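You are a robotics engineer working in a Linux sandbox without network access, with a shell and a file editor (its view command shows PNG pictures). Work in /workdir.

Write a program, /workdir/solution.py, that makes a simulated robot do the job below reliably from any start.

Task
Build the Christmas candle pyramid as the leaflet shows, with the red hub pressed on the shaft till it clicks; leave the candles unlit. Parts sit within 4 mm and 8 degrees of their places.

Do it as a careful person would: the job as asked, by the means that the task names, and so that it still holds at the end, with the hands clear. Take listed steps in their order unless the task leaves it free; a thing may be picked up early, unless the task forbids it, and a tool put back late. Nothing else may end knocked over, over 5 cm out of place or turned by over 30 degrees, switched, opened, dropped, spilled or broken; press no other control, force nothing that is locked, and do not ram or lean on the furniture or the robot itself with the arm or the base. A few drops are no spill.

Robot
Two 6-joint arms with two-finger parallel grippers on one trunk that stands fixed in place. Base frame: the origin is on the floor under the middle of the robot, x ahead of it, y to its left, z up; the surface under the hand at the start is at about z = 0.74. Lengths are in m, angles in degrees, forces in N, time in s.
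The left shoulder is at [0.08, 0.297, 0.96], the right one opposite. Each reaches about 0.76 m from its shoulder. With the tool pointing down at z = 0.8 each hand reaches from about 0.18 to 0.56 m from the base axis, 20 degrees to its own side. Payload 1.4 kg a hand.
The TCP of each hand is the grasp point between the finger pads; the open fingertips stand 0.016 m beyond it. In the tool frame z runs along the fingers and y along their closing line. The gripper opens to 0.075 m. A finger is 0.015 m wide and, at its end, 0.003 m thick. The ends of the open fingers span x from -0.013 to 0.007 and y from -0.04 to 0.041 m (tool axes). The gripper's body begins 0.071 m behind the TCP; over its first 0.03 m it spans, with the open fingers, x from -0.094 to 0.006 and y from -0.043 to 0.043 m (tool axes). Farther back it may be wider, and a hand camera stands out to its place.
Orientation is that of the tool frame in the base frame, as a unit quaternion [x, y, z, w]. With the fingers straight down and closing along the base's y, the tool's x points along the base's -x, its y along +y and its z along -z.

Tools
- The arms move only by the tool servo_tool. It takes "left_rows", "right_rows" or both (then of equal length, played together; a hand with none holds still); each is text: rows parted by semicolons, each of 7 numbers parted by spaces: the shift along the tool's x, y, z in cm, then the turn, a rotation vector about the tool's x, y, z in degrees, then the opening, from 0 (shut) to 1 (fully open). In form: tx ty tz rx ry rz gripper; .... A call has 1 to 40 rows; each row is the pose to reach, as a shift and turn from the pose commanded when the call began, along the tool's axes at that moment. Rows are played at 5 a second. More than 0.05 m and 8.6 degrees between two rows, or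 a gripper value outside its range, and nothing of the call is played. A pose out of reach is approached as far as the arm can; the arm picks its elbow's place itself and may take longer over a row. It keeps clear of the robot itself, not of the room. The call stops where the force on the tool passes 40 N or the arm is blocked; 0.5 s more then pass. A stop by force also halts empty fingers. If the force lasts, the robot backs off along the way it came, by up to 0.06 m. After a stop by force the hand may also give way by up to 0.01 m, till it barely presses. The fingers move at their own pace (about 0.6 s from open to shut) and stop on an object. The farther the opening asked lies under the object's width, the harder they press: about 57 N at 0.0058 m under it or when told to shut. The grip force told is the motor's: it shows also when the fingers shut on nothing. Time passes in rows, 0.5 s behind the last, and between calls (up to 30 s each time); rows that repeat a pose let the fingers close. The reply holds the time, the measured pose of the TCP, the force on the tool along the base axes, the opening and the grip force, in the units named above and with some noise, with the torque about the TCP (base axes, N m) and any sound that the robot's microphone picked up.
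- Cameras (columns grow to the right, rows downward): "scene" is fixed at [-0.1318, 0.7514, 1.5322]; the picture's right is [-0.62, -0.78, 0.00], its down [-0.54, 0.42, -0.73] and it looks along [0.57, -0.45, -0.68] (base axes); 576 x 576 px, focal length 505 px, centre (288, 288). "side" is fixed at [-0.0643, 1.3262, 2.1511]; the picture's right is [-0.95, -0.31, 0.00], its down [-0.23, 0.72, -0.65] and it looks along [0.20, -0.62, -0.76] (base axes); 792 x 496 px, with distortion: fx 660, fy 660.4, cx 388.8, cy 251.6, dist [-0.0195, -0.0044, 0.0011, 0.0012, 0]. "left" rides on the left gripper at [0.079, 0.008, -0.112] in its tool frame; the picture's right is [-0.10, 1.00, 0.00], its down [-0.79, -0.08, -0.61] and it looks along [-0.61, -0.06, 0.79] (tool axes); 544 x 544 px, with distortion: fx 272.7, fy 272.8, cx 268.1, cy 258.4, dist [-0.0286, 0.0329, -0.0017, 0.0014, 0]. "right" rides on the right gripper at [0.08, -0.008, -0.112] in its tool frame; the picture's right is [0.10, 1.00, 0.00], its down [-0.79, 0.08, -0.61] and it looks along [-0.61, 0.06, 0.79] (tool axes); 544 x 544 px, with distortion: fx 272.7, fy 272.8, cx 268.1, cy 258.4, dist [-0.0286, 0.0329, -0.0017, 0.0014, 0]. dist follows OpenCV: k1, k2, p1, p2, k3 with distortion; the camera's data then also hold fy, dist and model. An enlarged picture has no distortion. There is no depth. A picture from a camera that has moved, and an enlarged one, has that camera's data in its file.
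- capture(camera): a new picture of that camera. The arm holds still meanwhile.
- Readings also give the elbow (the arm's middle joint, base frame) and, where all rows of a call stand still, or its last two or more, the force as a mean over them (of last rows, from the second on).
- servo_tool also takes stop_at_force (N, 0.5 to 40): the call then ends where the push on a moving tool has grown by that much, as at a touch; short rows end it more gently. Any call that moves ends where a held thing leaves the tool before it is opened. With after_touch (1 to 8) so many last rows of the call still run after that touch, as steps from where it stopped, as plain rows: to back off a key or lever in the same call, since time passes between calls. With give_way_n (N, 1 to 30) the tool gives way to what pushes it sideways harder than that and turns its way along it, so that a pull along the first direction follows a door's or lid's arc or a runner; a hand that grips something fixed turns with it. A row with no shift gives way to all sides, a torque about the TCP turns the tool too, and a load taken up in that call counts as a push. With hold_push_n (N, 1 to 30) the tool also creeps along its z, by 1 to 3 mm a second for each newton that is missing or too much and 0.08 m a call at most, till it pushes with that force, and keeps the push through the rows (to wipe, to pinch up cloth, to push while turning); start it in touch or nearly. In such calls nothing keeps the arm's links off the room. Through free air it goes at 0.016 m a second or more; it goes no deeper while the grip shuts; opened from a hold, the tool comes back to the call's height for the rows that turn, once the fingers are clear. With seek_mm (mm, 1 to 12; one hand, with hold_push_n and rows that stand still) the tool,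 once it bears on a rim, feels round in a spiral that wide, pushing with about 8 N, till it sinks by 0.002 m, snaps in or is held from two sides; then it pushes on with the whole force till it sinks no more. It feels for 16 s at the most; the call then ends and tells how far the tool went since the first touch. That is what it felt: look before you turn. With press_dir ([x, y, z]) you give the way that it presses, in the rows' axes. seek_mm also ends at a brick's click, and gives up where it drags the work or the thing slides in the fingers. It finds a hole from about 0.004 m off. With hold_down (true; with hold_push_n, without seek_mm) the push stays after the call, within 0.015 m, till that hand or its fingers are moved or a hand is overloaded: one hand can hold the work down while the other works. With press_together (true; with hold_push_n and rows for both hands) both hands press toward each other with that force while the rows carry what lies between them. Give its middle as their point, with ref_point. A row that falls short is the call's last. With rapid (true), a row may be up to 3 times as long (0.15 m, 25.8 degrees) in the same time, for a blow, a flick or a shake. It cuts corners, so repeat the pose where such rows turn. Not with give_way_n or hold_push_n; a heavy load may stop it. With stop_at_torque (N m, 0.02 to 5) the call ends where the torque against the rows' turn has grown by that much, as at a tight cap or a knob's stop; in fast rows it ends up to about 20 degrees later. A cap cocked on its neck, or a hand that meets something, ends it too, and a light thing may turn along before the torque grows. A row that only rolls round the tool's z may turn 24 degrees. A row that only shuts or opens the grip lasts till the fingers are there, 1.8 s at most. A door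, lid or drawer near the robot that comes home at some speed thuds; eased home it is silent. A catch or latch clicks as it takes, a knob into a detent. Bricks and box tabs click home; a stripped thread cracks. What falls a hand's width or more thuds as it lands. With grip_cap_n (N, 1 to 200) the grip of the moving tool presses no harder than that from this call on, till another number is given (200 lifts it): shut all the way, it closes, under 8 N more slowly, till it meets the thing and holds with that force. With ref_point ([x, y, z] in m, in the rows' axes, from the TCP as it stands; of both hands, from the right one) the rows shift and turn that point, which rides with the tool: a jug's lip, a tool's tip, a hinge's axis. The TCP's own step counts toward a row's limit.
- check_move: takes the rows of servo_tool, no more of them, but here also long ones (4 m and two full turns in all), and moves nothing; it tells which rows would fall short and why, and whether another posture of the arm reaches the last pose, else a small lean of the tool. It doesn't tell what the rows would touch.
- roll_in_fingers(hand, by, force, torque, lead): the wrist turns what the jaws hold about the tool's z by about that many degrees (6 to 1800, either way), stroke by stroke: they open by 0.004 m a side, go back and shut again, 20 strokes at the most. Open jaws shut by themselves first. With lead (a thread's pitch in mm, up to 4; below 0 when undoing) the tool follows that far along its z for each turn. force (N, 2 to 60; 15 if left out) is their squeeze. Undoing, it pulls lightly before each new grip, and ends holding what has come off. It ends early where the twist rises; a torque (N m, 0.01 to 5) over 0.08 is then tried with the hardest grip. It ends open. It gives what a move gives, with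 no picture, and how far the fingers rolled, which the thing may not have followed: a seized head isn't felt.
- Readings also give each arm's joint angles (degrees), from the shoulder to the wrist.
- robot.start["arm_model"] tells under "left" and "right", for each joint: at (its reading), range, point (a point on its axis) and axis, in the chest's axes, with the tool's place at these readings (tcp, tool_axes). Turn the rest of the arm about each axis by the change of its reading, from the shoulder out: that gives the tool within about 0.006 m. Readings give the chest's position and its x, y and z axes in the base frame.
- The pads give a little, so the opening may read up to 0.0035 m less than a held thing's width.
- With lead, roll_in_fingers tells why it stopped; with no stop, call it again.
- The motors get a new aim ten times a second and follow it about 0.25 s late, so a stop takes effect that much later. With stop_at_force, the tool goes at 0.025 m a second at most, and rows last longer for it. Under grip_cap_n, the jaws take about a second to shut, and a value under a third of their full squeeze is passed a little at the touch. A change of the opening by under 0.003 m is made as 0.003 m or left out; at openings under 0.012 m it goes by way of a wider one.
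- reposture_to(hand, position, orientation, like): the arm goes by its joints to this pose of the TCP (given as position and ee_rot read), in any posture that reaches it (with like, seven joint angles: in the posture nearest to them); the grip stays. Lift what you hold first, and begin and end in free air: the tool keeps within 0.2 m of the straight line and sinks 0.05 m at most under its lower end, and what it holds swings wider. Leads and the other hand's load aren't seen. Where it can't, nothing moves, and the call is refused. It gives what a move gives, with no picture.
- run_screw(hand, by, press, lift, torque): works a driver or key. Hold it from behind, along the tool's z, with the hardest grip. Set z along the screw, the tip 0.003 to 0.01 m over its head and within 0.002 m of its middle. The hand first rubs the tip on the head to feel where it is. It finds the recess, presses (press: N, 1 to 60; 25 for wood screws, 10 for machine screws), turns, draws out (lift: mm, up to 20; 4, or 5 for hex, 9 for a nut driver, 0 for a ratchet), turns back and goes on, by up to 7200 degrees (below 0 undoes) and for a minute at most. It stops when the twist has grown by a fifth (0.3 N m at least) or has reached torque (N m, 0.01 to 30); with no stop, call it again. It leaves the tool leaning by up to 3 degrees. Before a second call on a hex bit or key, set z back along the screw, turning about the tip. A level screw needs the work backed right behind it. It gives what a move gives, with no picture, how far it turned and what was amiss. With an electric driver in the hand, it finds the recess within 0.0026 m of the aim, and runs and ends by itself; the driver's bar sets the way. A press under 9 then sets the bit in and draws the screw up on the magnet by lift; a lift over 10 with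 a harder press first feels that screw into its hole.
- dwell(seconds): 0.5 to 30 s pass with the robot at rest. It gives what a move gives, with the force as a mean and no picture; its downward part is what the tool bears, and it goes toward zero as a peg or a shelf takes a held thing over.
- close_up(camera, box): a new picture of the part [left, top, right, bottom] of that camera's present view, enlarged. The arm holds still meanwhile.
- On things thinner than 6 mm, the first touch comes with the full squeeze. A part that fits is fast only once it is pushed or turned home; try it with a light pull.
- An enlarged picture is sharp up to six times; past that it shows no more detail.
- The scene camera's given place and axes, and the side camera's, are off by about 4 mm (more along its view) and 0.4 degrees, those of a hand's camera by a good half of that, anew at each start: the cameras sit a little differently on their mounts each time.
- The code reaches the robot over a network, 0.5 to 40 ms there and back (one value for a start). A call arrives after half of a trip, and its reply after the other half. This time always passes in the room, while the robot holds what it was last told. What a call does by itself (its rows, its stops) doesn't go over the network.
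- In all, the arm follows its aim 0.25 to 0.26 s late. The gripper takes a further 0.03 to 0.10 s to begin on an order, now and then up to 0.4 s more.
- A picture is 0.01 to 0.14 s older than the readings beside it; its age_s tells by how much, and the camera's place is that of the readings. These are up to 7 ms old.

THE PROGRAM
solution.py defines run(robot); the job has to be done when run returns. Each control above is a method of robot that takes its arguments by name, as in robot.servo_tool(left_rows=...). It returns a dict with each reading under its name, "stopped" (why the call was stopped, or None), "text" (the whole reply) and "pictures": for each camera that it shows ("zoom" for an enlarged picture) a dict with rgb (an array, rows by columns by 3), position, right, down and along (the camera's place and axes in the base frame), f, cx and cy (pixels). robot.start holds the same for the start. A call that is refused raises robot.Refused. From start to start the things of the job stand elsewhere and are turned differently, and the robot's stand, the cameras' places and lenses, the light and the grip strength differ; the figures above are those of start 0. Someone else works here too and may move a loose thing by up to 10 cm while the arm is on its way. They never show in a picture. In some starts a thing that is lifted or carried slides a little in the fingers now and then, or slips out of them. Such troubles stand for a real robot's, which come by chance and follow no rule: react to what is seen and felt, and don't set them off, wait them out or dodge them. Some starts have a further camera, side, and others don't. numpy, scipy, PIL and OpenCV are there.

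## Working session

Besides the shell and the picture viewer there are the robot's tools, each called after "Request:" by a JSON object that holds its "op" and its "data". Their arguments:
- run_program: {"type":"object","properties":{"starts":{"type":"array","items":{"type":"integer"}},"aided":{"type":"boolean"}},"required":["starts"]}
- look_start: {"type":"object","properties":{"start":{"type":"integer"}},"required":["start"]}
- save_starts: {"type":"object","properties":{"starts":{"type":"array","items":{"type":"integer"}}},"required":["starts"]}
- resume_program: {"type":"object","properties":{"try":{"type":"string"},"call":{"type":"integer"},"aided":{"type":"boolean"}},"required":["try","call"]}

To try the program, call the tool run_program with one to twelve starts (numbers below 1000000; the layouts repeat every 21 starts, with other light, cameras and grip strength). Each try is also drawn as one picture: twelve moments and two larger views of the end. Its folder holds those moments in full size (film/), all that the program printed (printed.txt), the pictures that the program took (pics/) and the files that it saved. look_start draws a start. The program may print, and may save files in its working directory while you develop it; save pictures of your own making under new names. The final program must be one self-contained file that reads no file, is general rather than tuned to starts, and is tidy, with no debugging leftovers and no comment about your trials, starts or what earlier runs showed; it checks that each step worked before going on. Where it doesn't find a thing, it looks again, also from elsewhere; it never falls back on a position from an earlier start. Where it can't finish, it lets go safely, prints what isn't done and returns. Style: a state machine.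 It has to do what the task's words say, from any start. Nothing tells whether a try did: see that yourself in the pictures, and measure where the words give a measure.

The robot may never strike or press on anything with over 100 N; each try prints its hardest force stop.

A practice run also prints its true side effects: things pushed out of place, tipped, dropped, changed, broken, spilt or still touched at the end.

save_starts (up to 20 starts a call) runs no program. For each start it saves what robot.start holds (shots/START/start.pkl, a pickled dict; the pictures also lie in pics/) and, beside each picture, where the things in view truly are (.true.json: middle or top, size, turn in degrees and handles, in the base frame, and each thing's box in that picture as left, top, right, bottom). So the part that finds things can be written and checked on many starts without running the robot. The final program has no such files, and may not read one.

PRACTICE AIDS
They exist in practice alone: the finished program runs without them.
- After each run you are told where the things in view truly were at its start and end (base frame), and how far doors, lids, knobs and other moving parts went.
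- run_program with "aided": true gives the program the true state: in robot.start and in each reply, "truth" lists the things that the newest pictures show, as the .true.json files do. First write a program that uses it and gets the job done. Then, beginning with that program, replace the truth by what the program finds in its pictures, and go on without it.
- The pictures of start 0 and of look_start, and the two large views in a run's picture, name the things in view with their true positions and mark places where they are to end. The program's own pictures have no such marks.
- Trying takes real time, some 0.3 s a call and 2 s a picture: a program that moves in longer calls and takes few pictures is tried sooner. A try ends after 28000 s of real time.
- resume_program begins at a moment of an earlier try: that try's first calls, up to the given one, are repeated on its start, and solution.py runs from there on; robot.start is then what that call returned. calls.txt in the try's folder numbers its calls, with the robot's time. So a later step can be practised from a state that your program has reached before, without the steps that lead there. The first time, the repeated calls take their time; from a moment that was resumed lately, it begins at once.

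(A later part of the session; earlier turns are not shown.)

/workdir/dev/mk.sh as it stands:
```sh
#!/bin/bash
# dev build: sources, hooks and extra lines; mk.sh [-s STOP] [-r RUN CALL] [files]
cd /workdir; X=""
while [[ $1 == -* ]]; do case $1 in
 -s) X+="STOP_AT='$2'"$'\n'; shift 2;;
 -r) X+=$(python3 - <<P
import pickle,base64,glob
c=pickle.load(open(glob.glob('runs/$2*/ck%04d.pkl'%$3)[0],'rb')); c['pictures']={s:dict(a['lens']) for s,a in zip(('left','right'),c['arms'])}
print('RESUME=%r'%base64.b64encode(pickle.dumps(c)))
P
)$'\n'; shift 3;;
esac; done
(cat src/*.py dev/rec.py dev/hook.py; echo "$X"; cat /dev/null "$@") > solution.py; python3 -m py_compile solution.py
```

```bash
cd /workdir && cat src/i_grips.py src/j_hands.py
```

```text
# ---------------------------------------------------------------------------------------------
# Choosing grips: which hand takes a part how, and whether it has to be handed over on the way.
# Scores are lengths, about the room that a grip leaves; 0 or less means that it won't do.
# ---------------------------------------------------------------------------------------------

BACK_OFF = 35 * MM
TAKE_GAP, LEAVE_GAP = 16 * MM, 9 * MM

GOOD = 4.5 * MM
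SCORE = operator.attrgetter('score')
Grip = collections.namedtuple('Grip', 'arm G width score index')
Route = collections.namedtuple('Route', 'score thing grips posture turn')
NO_ROUTE = Route(0, None, [], None, 0)


def rate(space, T, openings, lift, watch=None):
    """Scores hand poses by reach and clearance, there, backed off and lifted. The camera should see watch."""
    arm = space.arm
    q, room = arm.angles(np.array([T, T @ pose((0, 0, -BACK_OFF)), shifted(T, EZ * lift)]))
    room, lean = room.min(0), np.arccos(np.clip(-T[:, 2, 2], -1, 1))
    fine = room > 0.04
    if watch is not None:
        seen = apply(inv(T @ arm.camera.local), watch)
        fine &= (np.abs(seen[:, :2]) < 0.8 * seen[:, 2:]).all(1)
    clear = np.where(fine, 9 * MM, 0)
    for opening, stage in itertools.product(np.unique(openings[fine]), q):
        i = np.flatnonzero((openings == opening) & (clear > 1.5 * MM))
        clear[i] = np.minimum(clear[i], space.clearance(stage[i], opening))
    comfort = 4 * np.minimum(room / 0.25, 1) - 5 * np.maximum(lean - 45 * DEG, 0) - 2 * np.abs(q[0, :, 4]) ** 2
    return np.where(clear > 1.5 * MM, np.maximum(clear + comfort * MM, 0.1 * MM), 0)


def both(a, b):
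    return np.where(np.minimum(a, b) > 0, np.minimum(a, b) * 0.8 + (a + b) * 0.1, 0)


def less(scores, costs):
    return np.where(scores > 0, np.maximum(scores - costs, 0.1 * MM), 0)


def buried(world, thing):
    """Whether lifting the thing would lift another."""
    skins = [apply(other.T, other.shape.skin) for other in world.things if other is not thing and other not in thing.chain()]
    points = apply(inv(shifted(np.array([thing.T] * 3), np.outer((10, 18, 26), EZ) * MM)), np.vstack(skins))
    return thing.shape.distance(points).min() < -0.5 * MM


def sample_grips(arm, kind, scores, count, rng):
    """Some varied grips, the better ones the likelier."""
    scores = less(scores, kind.costs)
    order = np.argsort(-(scores / (1.5 * MM) + rng.gumbel(size=len(scores))))
    return [Grip(arm, kind.grasps[i], kind.widths[i], scores[i], i) for i in order[scores[order] > 0][:count]]


class Meetings:
    """Finds postures in which one hand can take a thing from the other."""

    def __init__(self, world, thing):
        self.world, self.thing = world, thing
        self.spaces = {arm: world.space(arm, [thing], alone=True) for arm in world.arms}
        self.offers = {}
        for arm in world.arms:
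            side = np.sign(arm.root[1])
            axes = tool_axes(*(grid.ravel() * DEG for grid in np.meshgrid(
                -side * np.arange(-30, 121, 30), np.arange(0, 101, 20), np.arange(-120, 121, 30))))
            spots = vec(*[(x, y, z) for x in (0.34, 0.42) for y in (-0.06, 0.06) for z in (0.89, 0.99)])
            T = (arm.stand @ pose(spots[:, None], axes)).reshape(-1, 4, 4)
            q, room = arm.angles(T)
            self.offers[arm] = T[room > 0.15], q[room > 0.15], room[room > 0.15]

    def apart(self, a, b):
        """The gap between the hands, the second on its way in."""
        points = hand_points(a.arm, a.width + LEAVE_GAP, 'skin')
        ways = [inv(b.G @ pose((0, 0, -b_back))) @ a.G @ pose((0, 0, -a_back))
                for a_back, b_back in ((0, 0), (0.015, 0), (0, 0.015), (BACK_OFF, 0), (0, BACK_OFF))]
        return hand_distance(b.arm, apply(np.float32(ways), np.float32(points)), b.width + TAKE_GAP).min()

    def find(self, a, b):
        """The score and the posture of the giver, for the giver's grip a and the taker's b."""
        apart = self.apart(a, b)
        if apart < 5 * MM:
            return 0, None
        T, q, room = self.offers[a.arm]
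        taker = T @ inv(a.G) @ b.G
        r, other_room = b.arm.angles(np.array([taker, taker @ pose((0, 0, -BACK_OFF))]))
        room = np.minimum(room, other_room.min(0))
        merit = np.minimum(room, 0.3) - 0.1 * (q[:, 4] ** 2 + r[0, :, 4] ** 2) - 0.5 * T[:, 2, 3] - 0.05 * (T[:, 2, 2] + taker[:, 2, 2])
        order = np.argsort(-merit)
        order = order[room[order] > 0.1][:36]
        for i in np.array_split(order, 3) if len(order) else ():
            mine, theirs = a.arm.balls_at(q[i]), b.arm.balls_at(r[0, i])
            clear = np.min([
                self.spaces[a.arm].clearance(q[i], a.width + LEAVE_GAP, (self.thing.shape, inv(a.G))),
                self.spaces[b.arm].clearance(r[0, i], b.width + TAKE_GAP),
                self.spaces[b.arm].clearance(r[1, i], b.width + TAKE_GAP),
                (norm(mine[:, :, None] - theirs[:, None]) - LINK_RADII[:, None] - LINK_RADII).min((1, 2), initial=1) - 25 * MM], 0)
            if (clear > 13 * MM).any():
                best = i[np.argmax(clear > 13 * MM)]
                return min(apart - 2 * MM, 9 * MM) + 4 * MM * min(room[best] / 0.25, 1), q[best]
        return 0, None


class Router:
    """Finds the grips that bring one of some like things into one of some seats.
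    The seats come round to the hand if the pivot, which carries them, is first turned."""

    def __init__(self, world, things, seats, pivot):
        self.world, self.things, self.seats, self.pivot = world, things, seats, pivot
        self.kind, self.holder = things[0].kind, world.holder(things[0])
        self.taking, self.leaving = functools.cache(self.taking), functools.cache(self.leaving)

    def taking(self, arm, thing):
        """A score for each of the kind's grasps, to pick the thing up."""
        kind = self.kind
        return rate(self.world.space(arm, [thing], alone=True), thing.T @ kind.grasps, kind.widths + TAKE_GAP, 25 * MM)

    def placing(self, arm, G, widths, turn):
        """Scores for grasps at each of the seats."""
        before = self.pivot.local
        self.pivot.local = before @ pose(rotation=rz(turn))
        space = self.world.space(arm, self.things if len(self.things) == 1 else [], alone=True)
        scores = np.array([rate(space, seat.T @ G, widths + LEAVE_GAP, seat.depth + 15 * MM, seat.T[:3, 3]) for seat in self.seats])
        self.pivot.local = before
        return less(scores, (1.5 + abs(turn)) * MM if turn else 0)

    def leaving(self, arm, turn):
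        """A score for each of the kind's grasps, to put the thing into the best of the seats."""
        kind = self.kind
        alike = self.placing(arm, kind.grasps, kind.widths, turn).max(0).reshape(-1, len(kind.likes), len(kind.spins) // len(kind.likes))
        return np.broadcast_to(alike.max(1, keepdims=True), alike.shape).ravel()

    def seating(self, turn):
        """For the thing in the hand: the best score, its seat and the hand's pose there."""
        G = self.kind.likes @ inv(self.holder.held.local)
        scores = self.placing(self.holder, G, np.full(len(G), self.holder.width), turn)
        k, i = np.unravel_index((scores * self.world.rng.uniform(0.97, 1, scores.shape)).argmax(), scores.shape)
        return scores[k, i], self.seats[k], self.seats[k].T @ G[i]

    def direct(self, turns):
        """The best route in one hand."""
        if self.holder:
            return max((Route(self.seating(turn)[0], self.holder.held, [], None, turn) for turn in turns), key=SCORE)
        best = NO_ROUTE
        for arm, thing, turn in itertools.product(self.world.arms, self.things, turns):
            if self.taking(arm, thing).any():
                scores = less(both(self.taking(arm, thing), self.leaving(arm, turn)), self.kind.costs)
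                i = (scores * self.world.rng.uniform(0.95 if not thing.failures else 0.6, 1, len(scores))).argmax()
                grip = Grip(arm, self.kind.grasps[i], self.kind.widths[i], scores[i], i)
                best = max(best, Route(scores[i], thing, [grip], None, turn), key=SCORE)
        return best

    def passing(self, passes, turns):
        """The best route with so many passes from hand to hand. Its posture is the giver's at the first."""
        world, kind, holder, best = self.world, self.kind, self.holder, NO_ROUTE
        for thing, first in itertools.product(self.things, [holder] if holder else world.arms):
            if best.score > GOOD or not (holder or self.taking(first, thing).any()):
                continue
            meetings, last = Meetings(world, thing), world.other(first) if passes % 2 else first
            ends = np.array([self.leaving(last, turn) for turn in turns])
            givers = ([Grip(first, inv(thing.local), first.width, 13 * MM, None)] if holder else
                      sample_grips(first, kind, self.taking(first, thing), 12, world.rng))
            takers = sample_grips(last, kind, ends.max(0), 150 if holder and passes == 1 else 16, world.rng)
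            middles = sample_grips(world.other(first), kind, np.full(len(kind.grasps), 13 * MM), 150, world.rng)
            known = {}
            for chain in sorted(itertools.product(givers, *[middles] * (passes - 1), takers), key=lambda chain: -min(map(SCORE, chain))):
                score = min(map(SCORE, chain))
                if best.score and score <= best.score + 0.7 * MM:
                    break
                for a, b in zip(chain, chain[1:]):
                    if score > best.score:
                        if (id(a), id(b)) not in known:
                            known[id(a), id(b)] = meetings.find(a, b)
                        score = min(score, known[id(a), id(b)][0])
                if score > best.score:
                    best = Route(score, thing, chain, known[id(chain[0]), id(chain[1])][1], turns[ends[:, chain[-1].index].argmax()])
        return best

    def best(self, turns):
        """The simplest route that is good, or else the best."""
        best = NO_ROUTE
        for passes, some in itertools.product((0, 1, 2), ([0.0], turns)):
            if len(some) and best.score < GOOD - passes * MM:
                best = max(best, self.passing(passes, some) if passes else self.direct(some), key=SCORE)
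        return best


def steering(carrier, turn, shift):
    """The motion that turns a carrier about its upright axis and shifts it."""
    return shifted(turned(pose(), rz(turn), carrier.T[:3, 3]), shift)


def stroke(world, handle, carrier, turn, shift):
    """The grip on a handle that takes a free hand farthest through such a motion, and the share that it does."""
    kind, best = handle.kind, (0, 0, None)
    count = math.ceil(max(abs(turn) / SPIN, norm(shift) / (10 * MM)))
    T = handle.T @ kind.grasps
    costs = kind.costs + kind.grasps[:, 2, 3] * 0.05 * np.any(shift)
    for arm in [arm for arm in world.arms if not arm.held]:
        scores = rate(world.space(arm, [handle], alone=True), T, kind.widths + TAKE_GAP, 0)
        space = world.space(arm, world.riders(carrier), alone=True)
        for k in range(1, count + 1):
            i = np.flatnonzero(scores > 3 * MM)
            if len(i):
                moved = steering(carrier, turn * k / count, shift * k / count) @ T[i]
                scores[i] = np.minimum(scores[i], rate(space, moved, kind.widths[i] + LEAVE_GAP, 0))
                j = np.argmax(np.where(scores > 3 * MM, scores * world.rng.uniform(0.9, 1, len(scores)) - costs, -1))
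                if scores[j] > 3 * MM and (k / count, scores[j] - costs[j]) > best[:2]:
                    best = k / count, scores[j] - costs[j], Grip(arm, kind.grasps[j], kind.widths[j], scores[j], j)
    return best[2], best[0]


# ---------------------------------------------------------------------------------------------
# Handling: each step is aimed and checked through the hands' cameras.
# ---------------------------------------------------------------------------------------------

HOVER = 3 * MM


class Lost(Exception):
    """A thing is not where it was believed to be."""


def resting(scale):
    """How a thing may slide and turn on what it lies on."""
    return spread(vec(1, 1, 0.2) * scale, vec(0.15, 0.15, 1) * scale)


def in_hand(thing, scale):
    """How a thing may shift and swing between the pads, in the tool's axes."""
    lever = np.eye(6)
    lever[:3, 3:] = np.cross(thing.local[:3, 3], np.eye(3))
    return lever @ spread(vec(2, 0.5, 2) * scale, vec(1.5, 4, 1.5) * scale) @ lever.T


def play(thing, scale):
    """How a thing may have moved, and each of the parts that carry it."""
    noises = {}
    for part in thing.chain():
        if isinstance(part, Thing):
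            if part.parent is None:
                noises[part] = resting(scale) if part.kind.holds else spread(vec(1, 1, 0) * scale, vec(0, 0, 0.6) * scale)
            elif isinstance(part.parent, Thing):
                noises[part] = spread(vec(0.3, 0.3, 0.15) * scale, vec(0.6, 0.6, 2) * scale)
            else:
                noises[part] = in_hand(part, scale / 2)
    return noises


class Hands:
    def __init__(self, world):
        self.world = world

    def sight(self, eyes, things, scale, reaches, spot=None, wide=2):
        """Measures things, and what carries them. Raises Lost for one that isn't there."""
        loose = {part: noise for thing in things for part, noise in play(thing, scale).items()}
        before = {part: (part.local, part.covariance) for part in loose}
        fit = self.world.look(eyes, loose, *spot or (things[0].middle, things[0].shape.radius * 1.15 + 5 * MM), reaches, wide)
        for thing in things:
            share, count = fit.support(thing)
            if share < 0.42 or count < 20:
                for part in loose:
                    part.local, part.covariance = before[part]
                raise Lost(thing)
        return fit

    def face(self, thing, fit):
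        """Finds out which way the snowman faces."""
        if thing.kind.name == 'snowman':
            scores = spin_scores(thing.T, thing.shape.spots, fit.views, self.world.solids())
            thing.facing = respin(thing, thing.facing + scores)
            log('   facing', '%.1f' % thing.facing.max(), '%.1f' % thing.facing[20:-20].max(), 'yaw %.0f' % (yaw_of(thing.T) / DEG))

    def close_on(self, thing, grip):
        """Goes to just behind the grip's pose, aims, goes in and shuts the fingers."""
        arm, bias = grip.arm, np.zeros(3)
        self.world.travel(arm, arm.angles(thing.T @ grip.G @ pose((0, 0, -BACK_OFF)))[0], grip.width + TAKE_GAP)
        self.sight([arm], [thing], 2, (9, 5, 2.5, 1.2))
        arm.glide(thing.T @ grip.G @ pose((0, 0, -12 * MM)), 10 * MM)
        for _ in range(4):
            T = shifted(thing.T @ grip.G, bias)
            arm.settle(T, T[:3, 2] * 10 * MM)
            self.sight([arm], [thing], 0.5, (4, 2, 1.2))
            miss = gap(arm.hand.T, thing.T @ grip.G)[:3]
            log('   grasp miss', miss @ T[:3, :3] * 1000)
            if (np.abs(miss @ T[:3, :3]) < vec(2, 1.3, 2) * MM).all():
                break
            bias += 0.7 * (arm.shortfall() - bias)
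        arm.set_grip(0)
        log('   width', arm.width * 1000, grip.width * 1000)
        if not -5 * MM < arm.width - grip.width < 3 * MM:
            arm.set_grip(grip.width + TAKE_GAP)
            raise Lost(thing)

    def hold(self, arm, thing):
        thing.attach(arm.hand, spread(0.5, 0.5))
        arm.held, thing.seat = thing, None

    def open(self, arm):
        arm.held = None
        arm.set_grip(arm.width + LEAVE_GAP + 2 * MM)

    def back_off(self, arm):
        arm.glide(arm.hand.T @ pose((0, 0, -BACK_OFF)), 8 * MM)

    def take(self, thing, grip):
        arm = grip.arm
        self.world.park(self.world.other(arm))
        self.close_on(thing, grip)
        self.hold(arm, thing)
        arm.glide(shifted(arm.hand.T, EZ * 25 * MM), 6 * MM)
        self.face(thing, self.sight([arm], [thing], 2, (7, 4, 2, 1.2)))

    def hand_over(self, thing, grip, posture):
        world, taker = self.world, grip.arm
        giver = world.other(taker)
        world.park(taker)
        world.travel(giver, posture)
        self.sight([giver], [thing], 2, (7, 4, 2, 1.2))
        self.close_on(thing, grip)
        self.hold(taker, thing)
        self.open(giver)
        self.back_off(giver)
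        self.face(thing, self.sight([taker], [thing], 2, (7, 4, 2, 1.2)))
        world.park(giver)

    def insert(self, eyes, seat):
        """Lines the held thing up over a seat and lowers it in. Returns the bias of the arm's aim."""
        arm, thing, bias = eyes[0], eyes[0].held, np.zeros(3)

        def over(height):
            return shifted(seat.goal(thing), EZ * height + bias) @ inv(thing.local)

        def miss(scale, reaches, wide=1):
            spot = (seat.T[:3, 3] + EZ * seat.depth + thing.middle) / 2, max(50 * MM, 0.85 * thing.shape.radius)
            self.sight(eyes, [thing, seat.carrier], scale, reaches, spot, wide)
            return seat.miss(thing)

        miss(2, (8, 4, 2, 1.2), 2)
        for attempt in range(12):
            arm.settle(over(seat.depth + HOVER), -EZ * 8 * MM)
            off = miss(0.5, (3, 1.5, 1))
            log('   hover', off[:3] * 1000 + EZ * seat.depth * 1000, off[3:] / DEG, 'short', arm.shortfall() * 1000)
            if norm(off[:2]) > (0.7 + 0.05 * attempt) * MM or -off[2] < seat.depth - 3 * MM and attempt == 0:
                bias += 0.7 * (arm.shortfall() - bias)
                continue
            arm.glide(over(seat.depth - 5.5 * MM), 3 * MM)
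            arm.strain = 0.5
            off = miss(0.5, (4, 2, 1))
            arm.strain = 0
            log('   entered', off[:3] * 1000 + EZ * seat.depth * 1000, off[3:] / DEG, 'short', arm.shortfall() * 1000, arm.force)
            if -off[2] < seat.depth - 2 * MM:
                break
        else:
            raise Blocked('it does not go in')
        arm.glide(over(0), 4 * MM, force=-EZ * 2)
        arm.strain = 0.7
        off = miss(0.7, (4, 2, 1.2))
        arm.strain = 0
        log('   down', off[:3] * 1000, off[3:] / DEG, 'short', arm.shortfall() * 1000, arm.force)
        return off

    def put(self, arm, seat, T, guide=None):
        """Brings the held thing over its seat, where the hand's pose will be T, and into it.
        A thing that has to be threaded on something first goes by way of that guide."""
        world, thing, first = self.world, arm.held, guide or seat
        world.park(world.other(arm))
        mouth = first.T[:3, 3] + EZ * first.depth
        world.travel(arm, arm.angles(shifted(T, mouth + EZ * 15 * MM - seat.T[:3, 3]))[0])
        eyes = world.watch(arm, mouth + np.vstack([with_z(ring(12 * MM, 4), z * MM) for z in (2, 20)]), [thing])
        log('   eyes', len(eyes), [unit(mouth - eye.camera.T[:3, 3]) for eye in eyes], norm(mouth - eyes[-1].camera.T[:3, 3]))
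        if guide:
            self.insert(eyes, guide)
        if norm(self.insert(eyes, seat)[:3]) > 4.5 * MM:
            raise Blocked('it does not go home')
        arm.glide(arm.hand.T, 4 * MM)
        thing.attach(seat.carrier, spread(0.8, 1.5))
        thing.seat = seat
        self.open(arm)
        self.back_off(arm)
        self.face(thing, self.sight(eyes, [thing], 1.5, (5, 2.5, 1.2)))
        off = seat.miss(thing)
        log('   final', off[:3] * 1000, off[3:] / DEG, 'at', thing.local[:3, 3] * 1000)

    def steer(self, handle, carrier, grip, turn, shift):
        """Turns and shifts a carrier by a part that sits on it."""
        arm = grip.arm
        self.world.park(self.world.other(arm))
        self.close_on(handle, grip)
        start, parent = arm.hand.T, carrier.parent
        shares = np.linspace(0, 1, 2 + int(max(abs(turn) / (5 * DEG), norm(shift) / (5 * MM))))[1:]
        q = arm.angles(np.array([steering(carrier, turn * share, shift * share) @ start for share in shares]))[0]
        try:
            arm.follow(q, 8 * MM)
        finally:
            motion = arm.hand.T @ inv(start)
            drift = (apply(motion, handle.T[:3, 3]) - handle.T[:3, 3]) * (1, 1, 0)
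            T = steering(carrier, yaw_of(motion), drift * (parent is None)) @ carrier.T
            carrier.local = T if parent is None else inv(parent.T) @ T
        log('   steered', yaw_of(motion) / DEG, drift * 1000, arm.force)
        self.open(arm)
        self.back_off(arm)
        self.sight([arm], [carrier], 3, (12, 7, 3.5, 1.5))
```

```bash
cd /workdir && cat src/k_job.py dev/rec.py dev/hook.py dev/fake.py dev/base.py dev/logs.py dev/lk.py dev/truths.py dev/dry.py
```

```text
# ---------------------------------------------------------------------------------------------
# The job as a state machine. Each state is a method that returns the next state.
# ---------------------------------------------------------------------------------------------

Step = collections.namedtuple('Step', 'name seats pivot')


class Job:
    def __init__(self, robot):
        self.robot, self.world = robot, World(robot)
        self.hands = Hands(self.world)
        self.base, self.turntable, self.cross, self.hub = (self.world.named(name)[0] for name in ('base', 'turntable', 'cross', 'hub'))
        base, turntable = self.base, self.turntable

        def seats(carrier, radius, angles, z, depth):
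            return [Seat(carrier, pose(polar(radius * MM, angle * DEG, z * MM), rz(angle * DEG)), depth * MM) for angle in angles]

        self.steps = [Step('turntable', seats(base, 0, [0], 6, 12), None),
                      Step('snowman', seats(turntable, 35, [180], 14.7, 7), turntable),
                      Step('tree', seats(turntable, 35, [60, -60], 14.7, 7), turntable),
                      Step('pillar', seats(base, 73.5, [45, -45, 135, -135], 8, 10), None),
                      Step('cross', seats(base, 0, [0], 134, 11), None),
                      Step('candle', seats(base, 85, [0, 90, -90, 180], 6, 12), base),
                      Step('hub', seats(turntable, 0, [30], 164, 16), turntable),
                      Step('paddle', seats(self.hub, 19, range(0, 360, 60), 6, 13), turntable)]
        self.step = self.route = self.trouble = self.motion = None
        self.troubles = 0

    def run(self, state=None):
        state = state or self.survey
        while state:
            log('==', state.__name__, 'call', self.robot.n)
            try:
                state = state()
            except (Blocked, Lost, self.robot.Refused) as trouble:
                log('!! trouble', repr(trouble), trouble.args[0].kind.name if isinstance(trouble, Lost) else '')
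                self.trouble, self.troubles = trouble, self.troubles + 1
                state = self.recover if self.troubles < MOST_TROUBLES else None

    def free_seats(self, step):
        return [seat for seat in step.seats if not any(part.seat is seat for part in self.world.parts)]

    # ----- finding the parts

    def survey(self):
        world, views = self.world, []
        left, right = world.arms
        if not world.things:
            right.glide(right.stand @ pose((0.27, -0.22, 1.02), tool_axes(0, 0)), 30 * MM)
        for arm in world.arms:
            if arm.gain is None:
                if arm is right:
                    right.anchor = left.stand @ pose(right.root)
                    right.moved_to(right.reading)
                world.find_tray(arm)
            views += world.tour(arm, STATIONS[arm.side], 0.35)
        for _ in range(3):
            if len(world.things) < len(world.parts):
                world.find(views, *WHOLE_KIT)
        if len(world.things) < len(world.parts):
            raise NoWay('some parts are not in sight')
        return self.choose

    # ----- the leaflet's steps

    def choose(self):
        """Takes up the first step that isn't done."""
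        if len(self.world.things) < len(self.world.parts):
            return self.survey
        self.step = next((step for step in self.steps if self.free_seats(step)), None)
        if self.step is None:
            return self.finish
        if self.step.name != 'turntable' and not any(pillar.seat for pillar in self.world.named('pillar')):
            shift = self.base_shift()
            if norm(shift) > 9 * MM:
                self.motion = self.base, 0.0, shift
                return self.steer
        return self.plan

    def base_shift(self):
        return np.zeros(3)

    def router(self):
        world, step = self.world, self.step
        things = [thing for thing in world.named(step.name) if not thing.seat]
        things = [thing for thing in things if world.holder(thing)] or [thing for thing in things if not buried(world, thing)] or things
        seats = self.free_seats(step)
        if step.name in ('pillar', 'tree'):
            farthest = max(seat.T[0, 3] for seat in seats)
            seats = [seat for seat in seats if seat.T[0, 3] > farthest - 40 * MM]
        return Router(world, things, seats, step.pivot or self.base)

    def plan(self):
        t0 = time.time()  # dev
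        span = 90 if self.step.pivot is self.base else 180
        turns = [turn * DEG for turn in range(15 - span, span, 15) if turn and self.step.pivot and not (self.step.name == 'hub' and abs(turn) > 30)]
        self.route = route = self.router().best(turns)
        log('   route', self.step.name, '%.1f' % (route.score * 1000), [(g.arm.side, round(math.acos(-g.G[2, 2]) / DEG), np.round(apply(g.G, (-.003, 0, .006)) * 1000)) for g in route.grips], 'turn %.0f' % (route.turn / DEG), '%.1fs' % (time.time() - t0))
        if not route.score:
            raise NoWay('no grip brings the %s to its place' % self.step.name)
        if route.turn:
            self.motion = self.step.pivot, route.turn, np.zeros(3)
            return self.steer
        return self.take if not self.world.holder(route.thing) else self.hand_over if route.grips else self.put

    def steer(self):
        """Turns the rotor or the base, or shifts the base, stroke by stroke."""
        carrier, turn, shift = self.motion
        handle = self.cross if carrier is self.base and turn else self.hub if self.hub.seat else self.turntable
        grip, share = stroke(self.world, handle, carrier, turn, shift)
        if not grip:
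            raise NoWay('the %s cannot be moved' % carrier.kind.name)
        log('   stroke', carrier.kind.name, grip.arm.side, 'lean %.0f' % (math.acos(-grip.G[2, 2]) / DEG), 'z %.0f' % (grip.G[2, 3] * 1000), '%.0f' % (turn / DEG), shift * 1000, 'share %.2f' % share, '%.1f' % (grip.score * 1000))
        before = carrier.T
        self.hands.steer(handle, carrier, grip, turn * share, shift * share)
        moved = gap(before, carrier.T)
        log('   moved', moved[:3] * 1000, moved[3:] / DEG)
        self.motion = carrier, turn and turn - moved[5], shift * (1 - share)
        return self.steer if abs(self.motion[1]) > 8 * DEG or share < 1 and np.any(shift) else self.choose

    def take(self):
        self.hands.take(self.route.thing, self.route.grips[0])
        return self.plan

    def hand_over(self):
        self.hands.hand_over(self.route.thing, self.route.grips[1], self.route.posture)
        return self.plan

    def put(self):
        thing, guide = self.route.thing, None
        arm = self.world.holder(thing)
        score, seat, T = self.router().seating(0.0)
        log('   put', arm.side, 'lean %.0f' % (math.acos(-T[2, 2]) / DEG), seat.T[:3, 3] * 1000, '%.1f' % (score * 1000))
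        if thing is self.cross:
            shaft = pose(apply(self.turntable.T, EZ * 155 * MM), seat.T[:3, :3])
            guide = Seat(self.turntable, inv(self.turntable.T) @ shaft, 25 * MM)
        self.hands.put(arm, seat, T, guide)
        return self.choose

    # ----- troubles

    def recover(self):
        return None

    def finish(self):
        for arm in self.world.arms:
            self.world.park(arm)


MOST_TROUBLES = 30


def run(robot):
    Job(robot).run()
import pickle as _pk
class Rec:
    """dev: wraps the robot, logs every call"""
    def __init__(s,robot):
        s._r=robot; s.start=robot.start; s.Refused=robot.Refused; s.n=0; s.k=0
        s._f=open('log.pkl','wb'); s._put('start',{},robot.start,0)
    def _put(s,name,kw,r,dt):
        o={k:v for k,v in r.items() if k!='pictures'}
        o['pictures']={c:{k:v for k,v in p.items() if k!='rgb'} for c,p in r['pictures'].items()}
        if r['pictures'] and name!='start': s.k+=1
        _pk.dump(dict(name=name,kw=kw,r=o,pic=s.k,n=s.n,dt=dt),s._f); s._f.flush()
    def note(s,tag,**kw):
        _pk.dump(dict(name='note',tag=tag,kw=kw,n=s.n,pic=s.k),s._f); s._f.flush()
    def __getattr__(s,name):
        def f(**kw):
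            t=time.time(); r=getattr(s._r,name)(**kw); s.n+=1
            s._put(name,kw,r,time.time()-t); return r
        return f
# ---- dev hooks
import pickle as _pk
_n=[0]
def _state(w):
    ps=w.parts
    return dict(things=[(t.kind.name if t.known else '?',t.T,ps.index(t.parent) if t.parent in ps else ([a.hand for a in w.arms].index(t.parent)-2 if t.parent else None)) for t in ps],
                arms=[dict(T=a.hand.T,cam=a.camera.local,width=a.width,stand=a.stand,state=a.state,cmd=a.aim(),read=a.reading,force=a.force,gain=a.gain) for a in w.arms])
def overlay(view,frames,solids=None,scale=1,fit=None,size=None):
    if size: scale=size/view.rgb.shape[1]
    im=cv2.resize(view.rgb,None,fx=scale,fy=scale,interpolation=cv2.INTER_CUBIC if scale>=1 else cv2.INTER_AREA)
    for o,sup in zip(fit.outlines,np.split(getattr(fit,'marks',np.zeros(0)),np.cumsum([len(o) for o in fit.outlines])[:-1])):
        if o.view is view:
            px=view.distorted(view.pixels(o.points())[0])*scale
            for p,s in zip(px,sup): cv2.circle(im,tuple(np.int32((p-.5)*16)),10,(0,255,0) if s>.25 else (255,0,255),-1,cv2.LINE_AA,4)
    return im
_fit=World.fit
def _fit2(self,arms,views,loose,reaches):
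    before=_state(self); dbt=[a.doubt() for a in arms]; h0=[a.hand.T for a in arms]; l0={t:t.local for t in loose}; cov={self.parts.index(t):t.covariance+c for t,c in loose.items()}
    f=_fit(self,arms,views,loose,reaches); _n[0]+=1
    u=np.r_[[MM]*3,[DEG]*3]; fm=lambda g:' '.join('%5.1f'%v for v in g/u)
    log('     look %d tray %.2f/%d'%(_n[0],*f.support(self.tray)),' '.join('| %s %s m%.0f'%(a.side[0],fm(gap(h,a.hand.T)),gap(h,a.hand.T)@np.linalg.solve(d,gap(h,a.hand.T))) for a,h,d in zip(arms,h0,dbt)))
    for t in loose: log('       %-9s %.2f/%-3d %s | sd %s'%(t.kind.name,*f.support(t),fm(gap(l0[t],t.local)),fm(np.sqrt(np.diag(f.spread(t))))))
    arms[0].robot.note('fit',id=_n[0],sides=[a.side for a in arms],pics=[(v.pic,v.side) for v in views],before=before,after=_state(self),loose=cov,reaches=reaches,doubt=dbt)
    cv2.imwrite('look%03d.jpg'%_n[0],np.hstack([overlay(v,None,fit=f) for v in views])[:,:,::-1],[1,80])
    return f
World.fit=_fit2
_snap=Arm.snap
def _snap2(self,*a):
    v=_snap(self,*a); v.pic=self.robot.k; v.side=self.side; return v
Arm.snap=_snap2
_logf=open('dev.txt','w')
def log(*a):
    print(*a,file=_logf); _logf.flush()
np.set_printoptions(precision=2,suppress=True,linewidth=190)
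_ARM='anchor state covariance command reading play mount lens grip gain due width'.split()
def checkpoint(job):
    w=job.world; ps=w.parts; S=[s for st in job.steps for s in st.seats]; fr=ps+[a.hand for a in w.arms]
    return dict(parts=[dict(local=t.local,covariance=t.covariance,known=t.known,facing=t.facing,parent=fr.index(t.parent) if t.parent else None,seat=S.index(t.seat) if t.seat else None) for t in ps],
        arms=[dict({k:({q:v for q,v in a.lens.items() if q!='rgb'} if k=='lens' else getattr(a,k,None)) for k in _ARM},cam=a.camera.local,held=ps.index(a.held) if a.held else None) for a in w.arms],
        job={k:v for k,v in vars(job).items() if isinstance(v,(bool,int,float,np.ndarray)) and k!='troubles'},n=job.robot.n)
def restore(job,c,reply=None):
    w=job.world; ps=w.parts; S=[s for st in job.steps for s in st.seats]; fr=ps+[a.hand for a in w.arms]
    for t,d in zip(ps,c['parts']):
        vars(t).update(d); t.parent=None if d['parent'] is None else fr[d['parent']]; t.seat=None if d['seat'] is None else S[d['seat']]
    for a,d in zip(w.arms,c['arms']):
        for k in _ARM: setattr(a,k,d[k])
        a.lens=dict(a.lens,rgb=np.zeros((544,544,3),np.uint8)); a.camera.local=d['cam']; a.stalk.local=pose(d['cam'][:3,3]); a.held=None if d['held'] is None else ps[d['held']]
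        a.moved_to(a.reading)
        for finger,sign in zip(a.fingers,(1,-1)): finger.local=pose((0,sign*a.width/2,0))
    vars(job).update(c['job'])
_choose=Job.choose
def choose(self):
    _pk.dump(checkpoint(self),open('ck%04d.pkl'%self.robot.n,'wb'))
    st=next((s for s in self.steps if self.free_seats(s)),None)
    if st and st.name==STOP_AT: return None
    return _choose(self)
Job.choose=choose
STOP_AT=None; RESUME=None
def run(robot):
    robot=Rec(robot)
    if RESUME:
        import base64; c=_pk.loads(base64.b64decode(RESUME)); robot.start=dict(robot.start,pictures=c['pictures']); robot.n=c['n']
    job=Job(robot)
    if RESUME: restore(job,c)
    try: job.run(job.choose if RESUME else None)
    finally: _pk.dump(checkpoint(job),open('end.pkl','wb'))
    print('seated',sum(t.seat is not None for t in job.world.parts),'troubles',job.troubles,'calls',robot.n)
# dev: a kinematic stand-in for the robot, to try the logic offline
import pickle, numpy as np
from scipy.spatial.transform import Rotation as R_
class Fake:
    class Refused(Exception): pass
    def __init__(s,n,truth=True):
        import json
        s.start=pickle.load(open(f'/workdir/shots/{n}/start.pkl','rb')); s.r={k:v for k,v in s.start.items() if k!='pictures'}
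        if truth:
            from truths import things
            s.start['truth']=things(n)
        s.T={h:s._pose(h) for h in('left','right')}; s.T0=dict(s.T); s.held=dict(left=0,right=0); s.rows=0; s.calls=0; s.pics=0
    def _pose(s,h):
        T=np.eye(4); T[:3,3]=s.r[h+'_position']; T[:3,:3]=R_.from_quat(s.r[h+'_ee_rot']).as_matrix(); return T
    def servo_tool(s,**kw):
        s.calls+=1
        for h in('left','right'):
            if h+'_rows' in kw:
                rows=np.array([[float(v) for v in r.split()] for r in kw[h+'_rows'].split(';')]); s.rows+=len(rows)
                assert len(rows)<=40
                S=np.eye(4); S[:3,3]=rows[-1,:3]/100; S[:3,:3]=R_.from_rotvec(np.radians(rows[-1,3:6])).as_matrix(); s.T[h]=s.T[h]@S
                s.r[h+'_position']=list(s.T[h][:3,3]); s.r[h+'_ee_rot']=list(R_.from_matrix(s.T[h][:3,:3]).as_quat()); s.r[h+'_gripper_width']=rows[-1,6]*.075 or s.held[h]
        return dict(s.r,pictures={},stopped=None)
    def dwell(s,**kw): return dict(s.r,pictures={},stopped=None)
    def _pic(s,camera):
        p=dict(s.start['pictures'][camera]); s.pics+=1
        if camera in s.T:
            M=s.T[camera]@np.linalg.inv(s.T0[camera])
            p['position']=M[:3,:3]@p['position']+M[:3,3]
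            for k in('right','down','along'): p[k]=M[:3,:3]@p[k]
        p['rgb']=np.zeros_like(p['rgb']); return p
    def capture(s,camera): return dict(pictures={camera:s._pic(camera)},stopped=None)
    def close_up(s,camera,box): return dict(pictures={'zoom':s._pic(camera)},stopped=None)
import sys,os; sys.path.insert(0,'/workdir/dev')
for _f in sorted(os.listdir('/workdir/src')):
    if _f.endswith('.py'): exec(compile(open('/workdir/src/'+_f).read(),_f,'exec'))
from logs import *
np.set_printoptions(precision=2,suppress=True,linewidth=190)
def save(f,im): cv2.imwrite(f,np.ascontiguousarray(im[:,:,::-1]))
def read_pose(r,h): return pose(r[h+'_position'],Rotation.from_quat(r[h+'_ee_rot']).as_matrix())
def overlay(view,frames,solids=None,scale=1,fit=None,size=None):
    if size: scale=size/view.rgb.shape[1]
    im=cv2.resize(view.rgb,None,fx=scale,fy=scale,interpolation=cv2.INTER_CUBIC if scale>=1 else cv2.INTER_AREA)
    if fit:
        for o,sup in zip(fit.outlines,np.split(getattr(fit,'marks',np.zeros(0)),np.cumsum([len(o) for o in fit.outlines])[:-1])):
            if o.view is view:
                px=view.distorted(view.pixels(o.points())[0])*scale
                for p,s in zip(px,sup): cv2.circle(im,tuple(np.int32((p-.5)*16)),10,(0,255,0) if s>.25 else (255,0,255),-1,cv2.LINE_AA,4)
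    elif frames:
        o=Outline(view,frames,solids or frames,spacing=4/scale,most=2000)
        for p in view.distorted(o.pixel)*scale: cv2.circle(im,tuple(np.int32((p-.5)*16)),8,(0,255,255),-1,cv2.LINE_AA,4)
    return im
def grid(ims,cols):
    h=max(i.shape[0] for i in ims); w=max(i.shape[1] for i in ims)
    out=np.zeros((h*((len(ims)+cols-1)//cols),w*cols,3),np.uint8)
    for k,i in enumerate(ims): out[h*(k//cols):h*(k//cols)+i.shape[0],w*(k%cols):w*(k%cols)+i.shape[1]]=i
    return out
import pickle, glob, os, functools, numpy as np, cv2
def load(run):
    out=[]
    with open(f'{run}/log.pkl','rb') as f:
        while True:
            try: out.append(pickle.load(f))
            except (EOFError,pickle.UnpicklingError): break
    return out
@functools.lru_cache(None)
def numbers(run):
    return sorted({int(os.path.basename(f).split('_')[0]) for f in glob.glob(f'{run}/pics/*.png')})
def picfile(run,e,cam=None):
    cam=cam or list(e['r']['pictures'])[0]
    return f"{run}/pics/{numbers(run)[e['pic']]:03d}_{cam}.png"
def pic(run,e,cam=None):
    cam=cam or list(e['r']['pictures'])[0]
    p=dict(e['r']['pictures'][cam])
    p['rgb']=cv2.imread(picfile(run,e,cam))[:,:,::-1].copy()
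    return p
import sys,cv2,glob,numpy as np
run=glob.glob(f'/workdir/runs/{sys.argv[1]}*')[0] if sys.argv[1][0].isdigit() else sys.argv[1]; size=int(sys.argv[2]); cols=int(sys.argv[3]); ims=[]
for a in sys.argv[4:]:
    if a[0]=='p':
        ims.append(cv2.imread(glob.glob(f'{run}/pics/{int(a[1:]):03d}_*.png')[0])); continue
    k,*w=a.split('.'); im=cv2.imread(f'{run}/look{int(k):03d}.jpg'); n=im.shape[1]//im.shape[0]
    for i in (map(int,w) if w else range(n)):
        t=im[:,i*im.shape[0]:(i+1)*im.shape[0]].copy(); cv2.putText(t,f'{k}.{i}',(4,20),0,.7,(0,255,255),2); ims.append(t)
ims=[cv2.resize(i,(size,size),interpolation=cv2.INTER_AREA) for i in ims]; ims+=[ims[0]*0]*(-len(ims)%cols)
cv2.imwrite('/workdir/tmp/a.png',np.vstack([np.hstack(ims[k:k+cols]) for k in range(0,len(ims),cols)]))
import json,glob,sys
def things(s):
    out=[]
    for f in glob.glob(f'/workdir/shots/{s}/pics/*.true.json'):
        for t in json.load(open(f))['things']:
            if not any(o['name']==t['name'] and o['centre']==t['centre'] for o in out): out.append(t)
    return sorted(out,key=lambda t:(t['name'],t['centre']))
if __name__=='__main__':
    for s in sys.argv[1:]:
        print('start',s)
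        for t in things(s): print('  ',t['name'],t['centre'],t['size'],t['yaw'],t['tilt'],t['foot_top_z'], {k:v for k,v in t.items() if k not in('name','centre','size','yaw','tilt','foot_top_z','box')} or '')
import sys,os,time,runpy; sys.path.insert(0,'/workdir/dev')
import numpy as np
from fake import Fake
from truths import things
os.makedirs('/workdir/tmp/dry',exist_ok=True); os.chdir('/workdir/tmp/dry')
for s in map(int,sys.argv[1:]):
    r=Fake(s); t=time.time(); g={}; exec(compile(open('/workdir/solution.py').read(),'solution.py','exec'),g)
    cr=[t for t in things(s) if 'cross' in t['name']][0]; pose=g['pose']
    K=pose(rotation=g['rz'](np.radians(cr['yaw']+90))); K[:3,3]=np.array([*cr['centre'][:2],.749])-g['apply'](K,(.045,-.192,0))
    def locate(w,arm):
        arm.anchor=g['inv'](K)@pose(arm.root); arm.moved_to(arm.reading); return True
    g['World'].locate=locate
    class NoFit:
        def support(s,*a): return 1,100
    def look(w,arm,*a,**k): return NoFit()
    g['World'].look=look
    old=g['Arm'].set_grip
    def close_on(h,thing,grip,doubt):
        grip.arm.glide(thing.T@grip.G); r.held[grip.arm.side]=grip.width; grip.arm.set_grip(0)
    g['Hands'].close_on=close_on
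    g['FRICTION_LAG']=np.zeros(6); g['STIFFNESS']=1e9
    g['run'](r); print(s,'time %.1f'%(time.time()-t),'calls',r.calls,'rows',r.rows,'pics',r.pics)
```

View /workdir/start0/pics/000_scene.png

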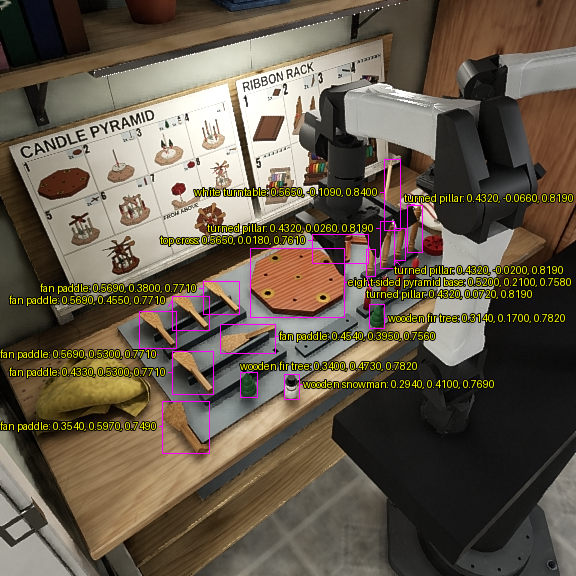

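```bash
cd /workdir && tail -3 solution.py && dev/mk.sh -s turntable
```

```text
    print('seated',sum(t.seat is not None for t in job.world.parts),'troubles',job.troubles,'calls',robot.n)
STOP_AT='turntable'
```

Request:
{"op": "run_program", "data": {"starts": [0,6]}}

```text
start 0: the program ran to its end; ended at 47 s after 43 calls; force stops 0; side effects: none; picture: runs/020_start0/film.png
truly, at the start (base frame, m): eight-sided pyramid base middle [0.52, 0.21, 0.758], turned -90.0 degrees; white turntable middle [0.565, -0.109, 0.84], turned -90.0 degrees; wooden snowman middle [0.294, 0.41, 0.769], turned 92.0 degrees; wooden fir tree middle [0.34, 0.473, 0.782], turned 13.0 degrees; wooden fir tree middle [0.314, 0.17, 0.782], turned 150.0 degrees; turned pillar middle [0.432, 0.072, 0.819], turned -90.0 degrees; turned pillar middle [0.432, 0.026, 0.819], turned -90.0 degrees; turned pillar middle [0.432, -0.02, 0.819], turned -90.0 degrees; turned pillar middle [0.432, -0.066, 0.819], turned -90.0 degrees; top cross middle [0.565, 0.018, 0.761], turned -90.0 degrees; fan paddle middle [0.433, 0.53, 0.771], turned -90.0 degrees; fan paddle middle [0.354, 0.597, 0.749], turned -87.0 degrees; fan paddle middle [0.454, 0.395, 0.756], turned -12.0 degrees; fan paddle middle [0.569, 0.53, 0.771], turned -90.0 degrees; fan paddle middle [0.569, 0.455, 0.771], turned -90.0 degrees; fan paddle middle [0.569, 0.38, 0.771], turned -90.0 degrees
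truly, at the end (base frame, m): eight-sided pyramid base middle [0.52, 0.21, 0.758], turned -90.0 degrees; white turntable middle [0.565, -0.109, 0.84], turned -90.0 degrees; wooden snowman middle [0.294, 0.41, 0.769], turned 92.0 degrees; wooden fir tree middle [0.34, 0.473, 0.782], turned 13.0 degrees; wooden fir tree middle [0.314, 0.17, 0.782], turned 150.0 degrees; turned pillar middle [0.432, 0.072, 0.819], turned -90.0 degrees; turned pillar middle [0.432, 0.026, 0.819], turned -90.0 degrees; turned pillar middle [0.432, -0.02, 0.819], turned -90.0 degrees; turned pillar middle [0.432, -0.066, 0.819], turned -90.0 degrees; top cross middle [0.565, 0.018, 0.761], turned -90.0 degrees; fan paddle middle [0.433, 0.53, 0.771], turned -90.0 degrees; fan paddle middle [0.354, 0.597, 0.749], turned -87.0 degrees; fan paddle middle [0.454, 0.395, 0.756], turned -12.0 degrees; fan paddle middle [0.569, 0.53, 0.771], turned -90.0 degrees; fan paddle middle [0.569, 0.455, 0.771], turned -90.0 degrees; fan paddle middle [0.569, 0.38, 0.771], turned -90.0 degrees
seated 0 troubles 0 calls 43

start 6: the program ran to its end; ended at 49 s after 43 calls; force stops 0; side effects: none; picture: runs/020_start6/film.png
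truly, at the start (base frame, m): eight-sided pyramid base middle [0.57, 0.16, 0.758], turned -90.0 degrees; white turntable middle [0.615, -0.159, 0.84], turned -90.0 degrees; wooden snowman middle [0.338, 0.232, 0.769], turned -125.0 degrees; wooden fir tree middle [0.369, 0.319, 0.782], turned -43.0 degrees; wooden fir tree middle [0.386, -0.074, 0.782], turned 1.0 degrees; turned pillar middle [0.482, 0.022, 0.819], turned -90.0 degrees; turned pillar middle [0.482, -0.024, 0.819], turned -90.0 degrees; turned pillar middle [0.482, -0.07, 0.819], turned -90.0 degrees; turned pillar middle [0.482, -0.116, 0.819], turned -90.0 degrees; top cross middle [0.615, -0.032, 0.761], turned -90.0 degrees; fan paddle middle [0.482, 0.48, 0.771], turned -90.0 degrees; fan paddle middle [0.322, 0.446, 0.745], turned -35.0 degrees; fan paddle middle [0.482, 0.33, 0.771], turned -90.0 degrees; fan paddle middle [0.635, 0.496, 0.762], turned 65.0 degrees; fan paddle middle [0.618, 0.405, 0.771], turned -90.0 degrees; fan paddle middle [0.461, 0.397, 0.77], turned -93.0 degrees
truly, at the end (base frame, m): eight-sided pyramid base middle [0.57, 0.16, 0.758], turned -90.0 degrees; white turntable middle [0.615, -0.159, 0.84], turned -90.0 degrees; wooden snowman middle [0.338, 0.232, 0.769], turned -125.0 degrees; wooden fir tree middle [0.369, 0.319, 0.782], turned -43.0 degrees; wooden fir tree middle [0.386, -0.074, 0.782], turned 1.0 degrees; turned pillar middle [0.482, 0.022, 0.819], turned -90.0 degrees; turned pillar middle [0.482, -0.024, 0.819], turned -90.0 degrees; turned pillar middle [0.482, -0.07, 0.819], turned -90.0 degrees; turned pillar middle [0.482, -0.116, 0.819], turned -90.0 degrees; top cross middle [0.615, -0.032, 0.761], turned -90.0 degrees; fan paddle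 middle [0.482, 0.48, 0.771], turned -90.0 degrees; fan paddle middle [0.322, 0.446, 0.745], turned -35.0 degrees; fan paddle middle [0.482, 0.33, 0.771], turned -90.0 degrees; fan paddle middle [0.635, 0.496, 0.762], turned 65.0 degrees; fan paddle middle [0.618, 0.405, 0.771], turned -90.0 degrees; fan paddle middle [0.461, 0.397, 0.77], turned -93.0 degrees
seated 0 troubles 0 calls 43
```

```bash
cd /workdir && cut -c1-150 runs/020_start0/dev.txt; grep -v look runs/020_start6/dev.txt
```

```text
== survey call 0
     look 1 tray 0.59/434 | l   0.4   0.4  -0.4  -0.1  -0.0  -0.0 m0
     look 2 tray 0.71/859 | l   1.2   1.1   0.8  -0.1  -0.0   0.2 m2
     look 3 tray 0.61/774 | l   1.6  -2.2  -1.1  -0.3  -0.2  -0.0 m4
     look 4 tray 0.64/784 | l  -0.2  -0.3  -0.5  -0.4  -0.1   0.3 m4
     look 5 tray 0.68/898 | l  -0.9  -2.0  -0.8  -0.1   0.2  -0.2 m4
     look 6 tray 0.70/858 | l  -0.3   1.0  -0.6   0.0   0.0   0.3 m3
     look 7 tray 0.67/804 | l   1.3  -1.0  -0.3  -0.2  -0.1  -0.0 m4
     look 8 tray 0.76/710 | l  -0.5   1.9   2.0   0.1   0.0  -0.0 m8
     look 9 tray 0.60/350 | r  -2.5  -0.5  -2.0   0.1  -0.8   0.1 m3
     look 10 tray 0.77/603 | r   0.8  -2.3   1.9   0.2  -0.2   0.1 m5
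     look 11 tray 0.76/759 | r   0.9  -0.9   4.2  -0.2  -0.2  -0.1 m5
     look 12 tray 0.58/784 | r  -1.5  -1.6  -4.4   0.1  -0.1  -0.4 m22
     look 13 tray 0.79/535 | r  -1.9  -6.8  -3.8  -0.5  -0.2  -0.4 m15
     look 14 tray 0.61/647 | r  -1.1   0.3  -1.8   0.0  -0.0   0.2 m6
   found base 0.88 [-0.04 -0.12 -0.  ] tilt 0 yaw -0
   found candle 0.95 [-162.29  -54.99    0.34] tilt 0 yaw -2
   found candle 0.93 [-162.5  -103.15    0.64] tilt 0 yaw -38
   found candle 0.86 [-162.45 -151.05    1.1 ] tilt 0 yaw -44
   found candle 0.91 [-162.5  -199.41    0.83] tilt 0 yaw -45
   found pillar 0.86 [ -87.98 -138.3     2.56] tilt 0 yaw -37
   found pillar 0.84 [ -87.99 -184.51    2.69] tilt 0 yaw 41
   found pillar 0.76 [ -88.45 -276.1     3.22] tilt 0 yaw -132
   found pillar 0.80 [ -88.43 -230.1     3.8 ] tilt 0 yaw -142
   found tree 0.63 [-206.76  -39.75    0.97] tilt 0 yaw -172
   found tree 0.69 [-179.93  263.15   -0.15] tilt 0 yaw -132
   found hub 0.93 [-112.3  -336.93    1.97] tilt 0 yaw 22
   found cross 0.88 [  44.76 -191.8    -0.14] tilt 0 yaw -0
   found turntable 0.94 [  45.05 -319.07    2.04] tilt 0 yaw -0
   found snowman 0.68 [-226.21  200.06   -8.61] tilt 0 yaw 45
   found paddle 0.94 [-140.17  320.75    7.49] tilt 2 yaw -0
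   found paddle 0.93 [-75.59 131.85   2.71] tilt 34 yaw 75
   found paddle 0.86 [-219.31  376.78   -5.56] tilt 51 yaw 1
   found paddle 0.88 [ -4.62 246.3    7.12] tilt 3 yaw -0
   found paddle 0.89 [ -4.28 320.04   8.39] tilt 1 yaw 0
   found paddle 0.80 [ -4.23 170.99   7.07] tilt 2 yaw -0
== choose call 43
== survey call 0
   found base 0.93 [-0.09  0.04 -0.  ] tilt 0 yaw -0
   found candle 0.95 [-162.35  -54.99    0.17] tilt 0 yaw -65
   found candle 0.95 [-162.47 -102.96    0.4 ] tilt 0 yaw 154
   found candle 0.92 [-162.35 -151.06    0.27] tilt 0 yaw 52
   found candle 0.87 [-162.65 -198.9     0.72] tilt 0 yaw -51
   found pillar 0.87 [ -88.33 -275.84    2.85] tilt 0 yaw -144
   found pillar 0.89 [ -88.32 -184.      2.38] tilt 0 yaw 53
   found pillar 0.86 [ -88.42 -229.88    2.95] tilt 0 yaw -8
   found pillar 0.71 [ -88.23 -138.01    2.36] tilt 0 yaw 49
   found tree 0.51 [-184.81 -234.09    1.58] tilt 0 yaw 16
   found tree 0.59 [-200.92  158.95   -0.18] tilt 0 yaw -47
   found hub 0.93 [ -74.98 -343.04    0.55] tilt 0 yaw -30
   found cross 0.88 [  44.92 -191.84   -0.67] tilt 0 yaw -0
   found snowman 0.69 [-232.39   72.54   -7.93] tilt 0 yaw 46
   found paddle 0.93 [-140.38  320.      8.42] tilt 1 yaw 0
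   found paddle 0.90 [-163.72  237.62   18.4 ] tilt 35 yaw -6
   found paddle 0.87 [-269.92  238.12  -17.38] tilt 34 yaw 56
   found paddle 0.93 [-140.43  170.3     7.65] tilt 1 yaw -0
   found paddle 0.85 [ -4.95 245.57   7.92] tilt 3 yaw -0
   found paddle 0.82 [112.89 311.78   0.06] tilt 8 yaw 156
   found turntable 0.94 [  45.25 -319.05    1.68] tilt 0 yaw 0
== choose call 43
```

```bash
cd /workdir && head -4 runs/020_start6/calls.txt | cut -c1-150; tail -3 runs/020_start6/calls.txt | cut -c1-150; dev/mk.sh -s pillar -r 020_start6 43 && echo ok
```

```text
1 2.9 s servo_tool
2 4.5 s servo_tool
3 5.6 s servo_tool
4 5.7 s capture
41 49.4 s servo_tool
42 49.4 s capture
43 49.5 s close_up
ok
```

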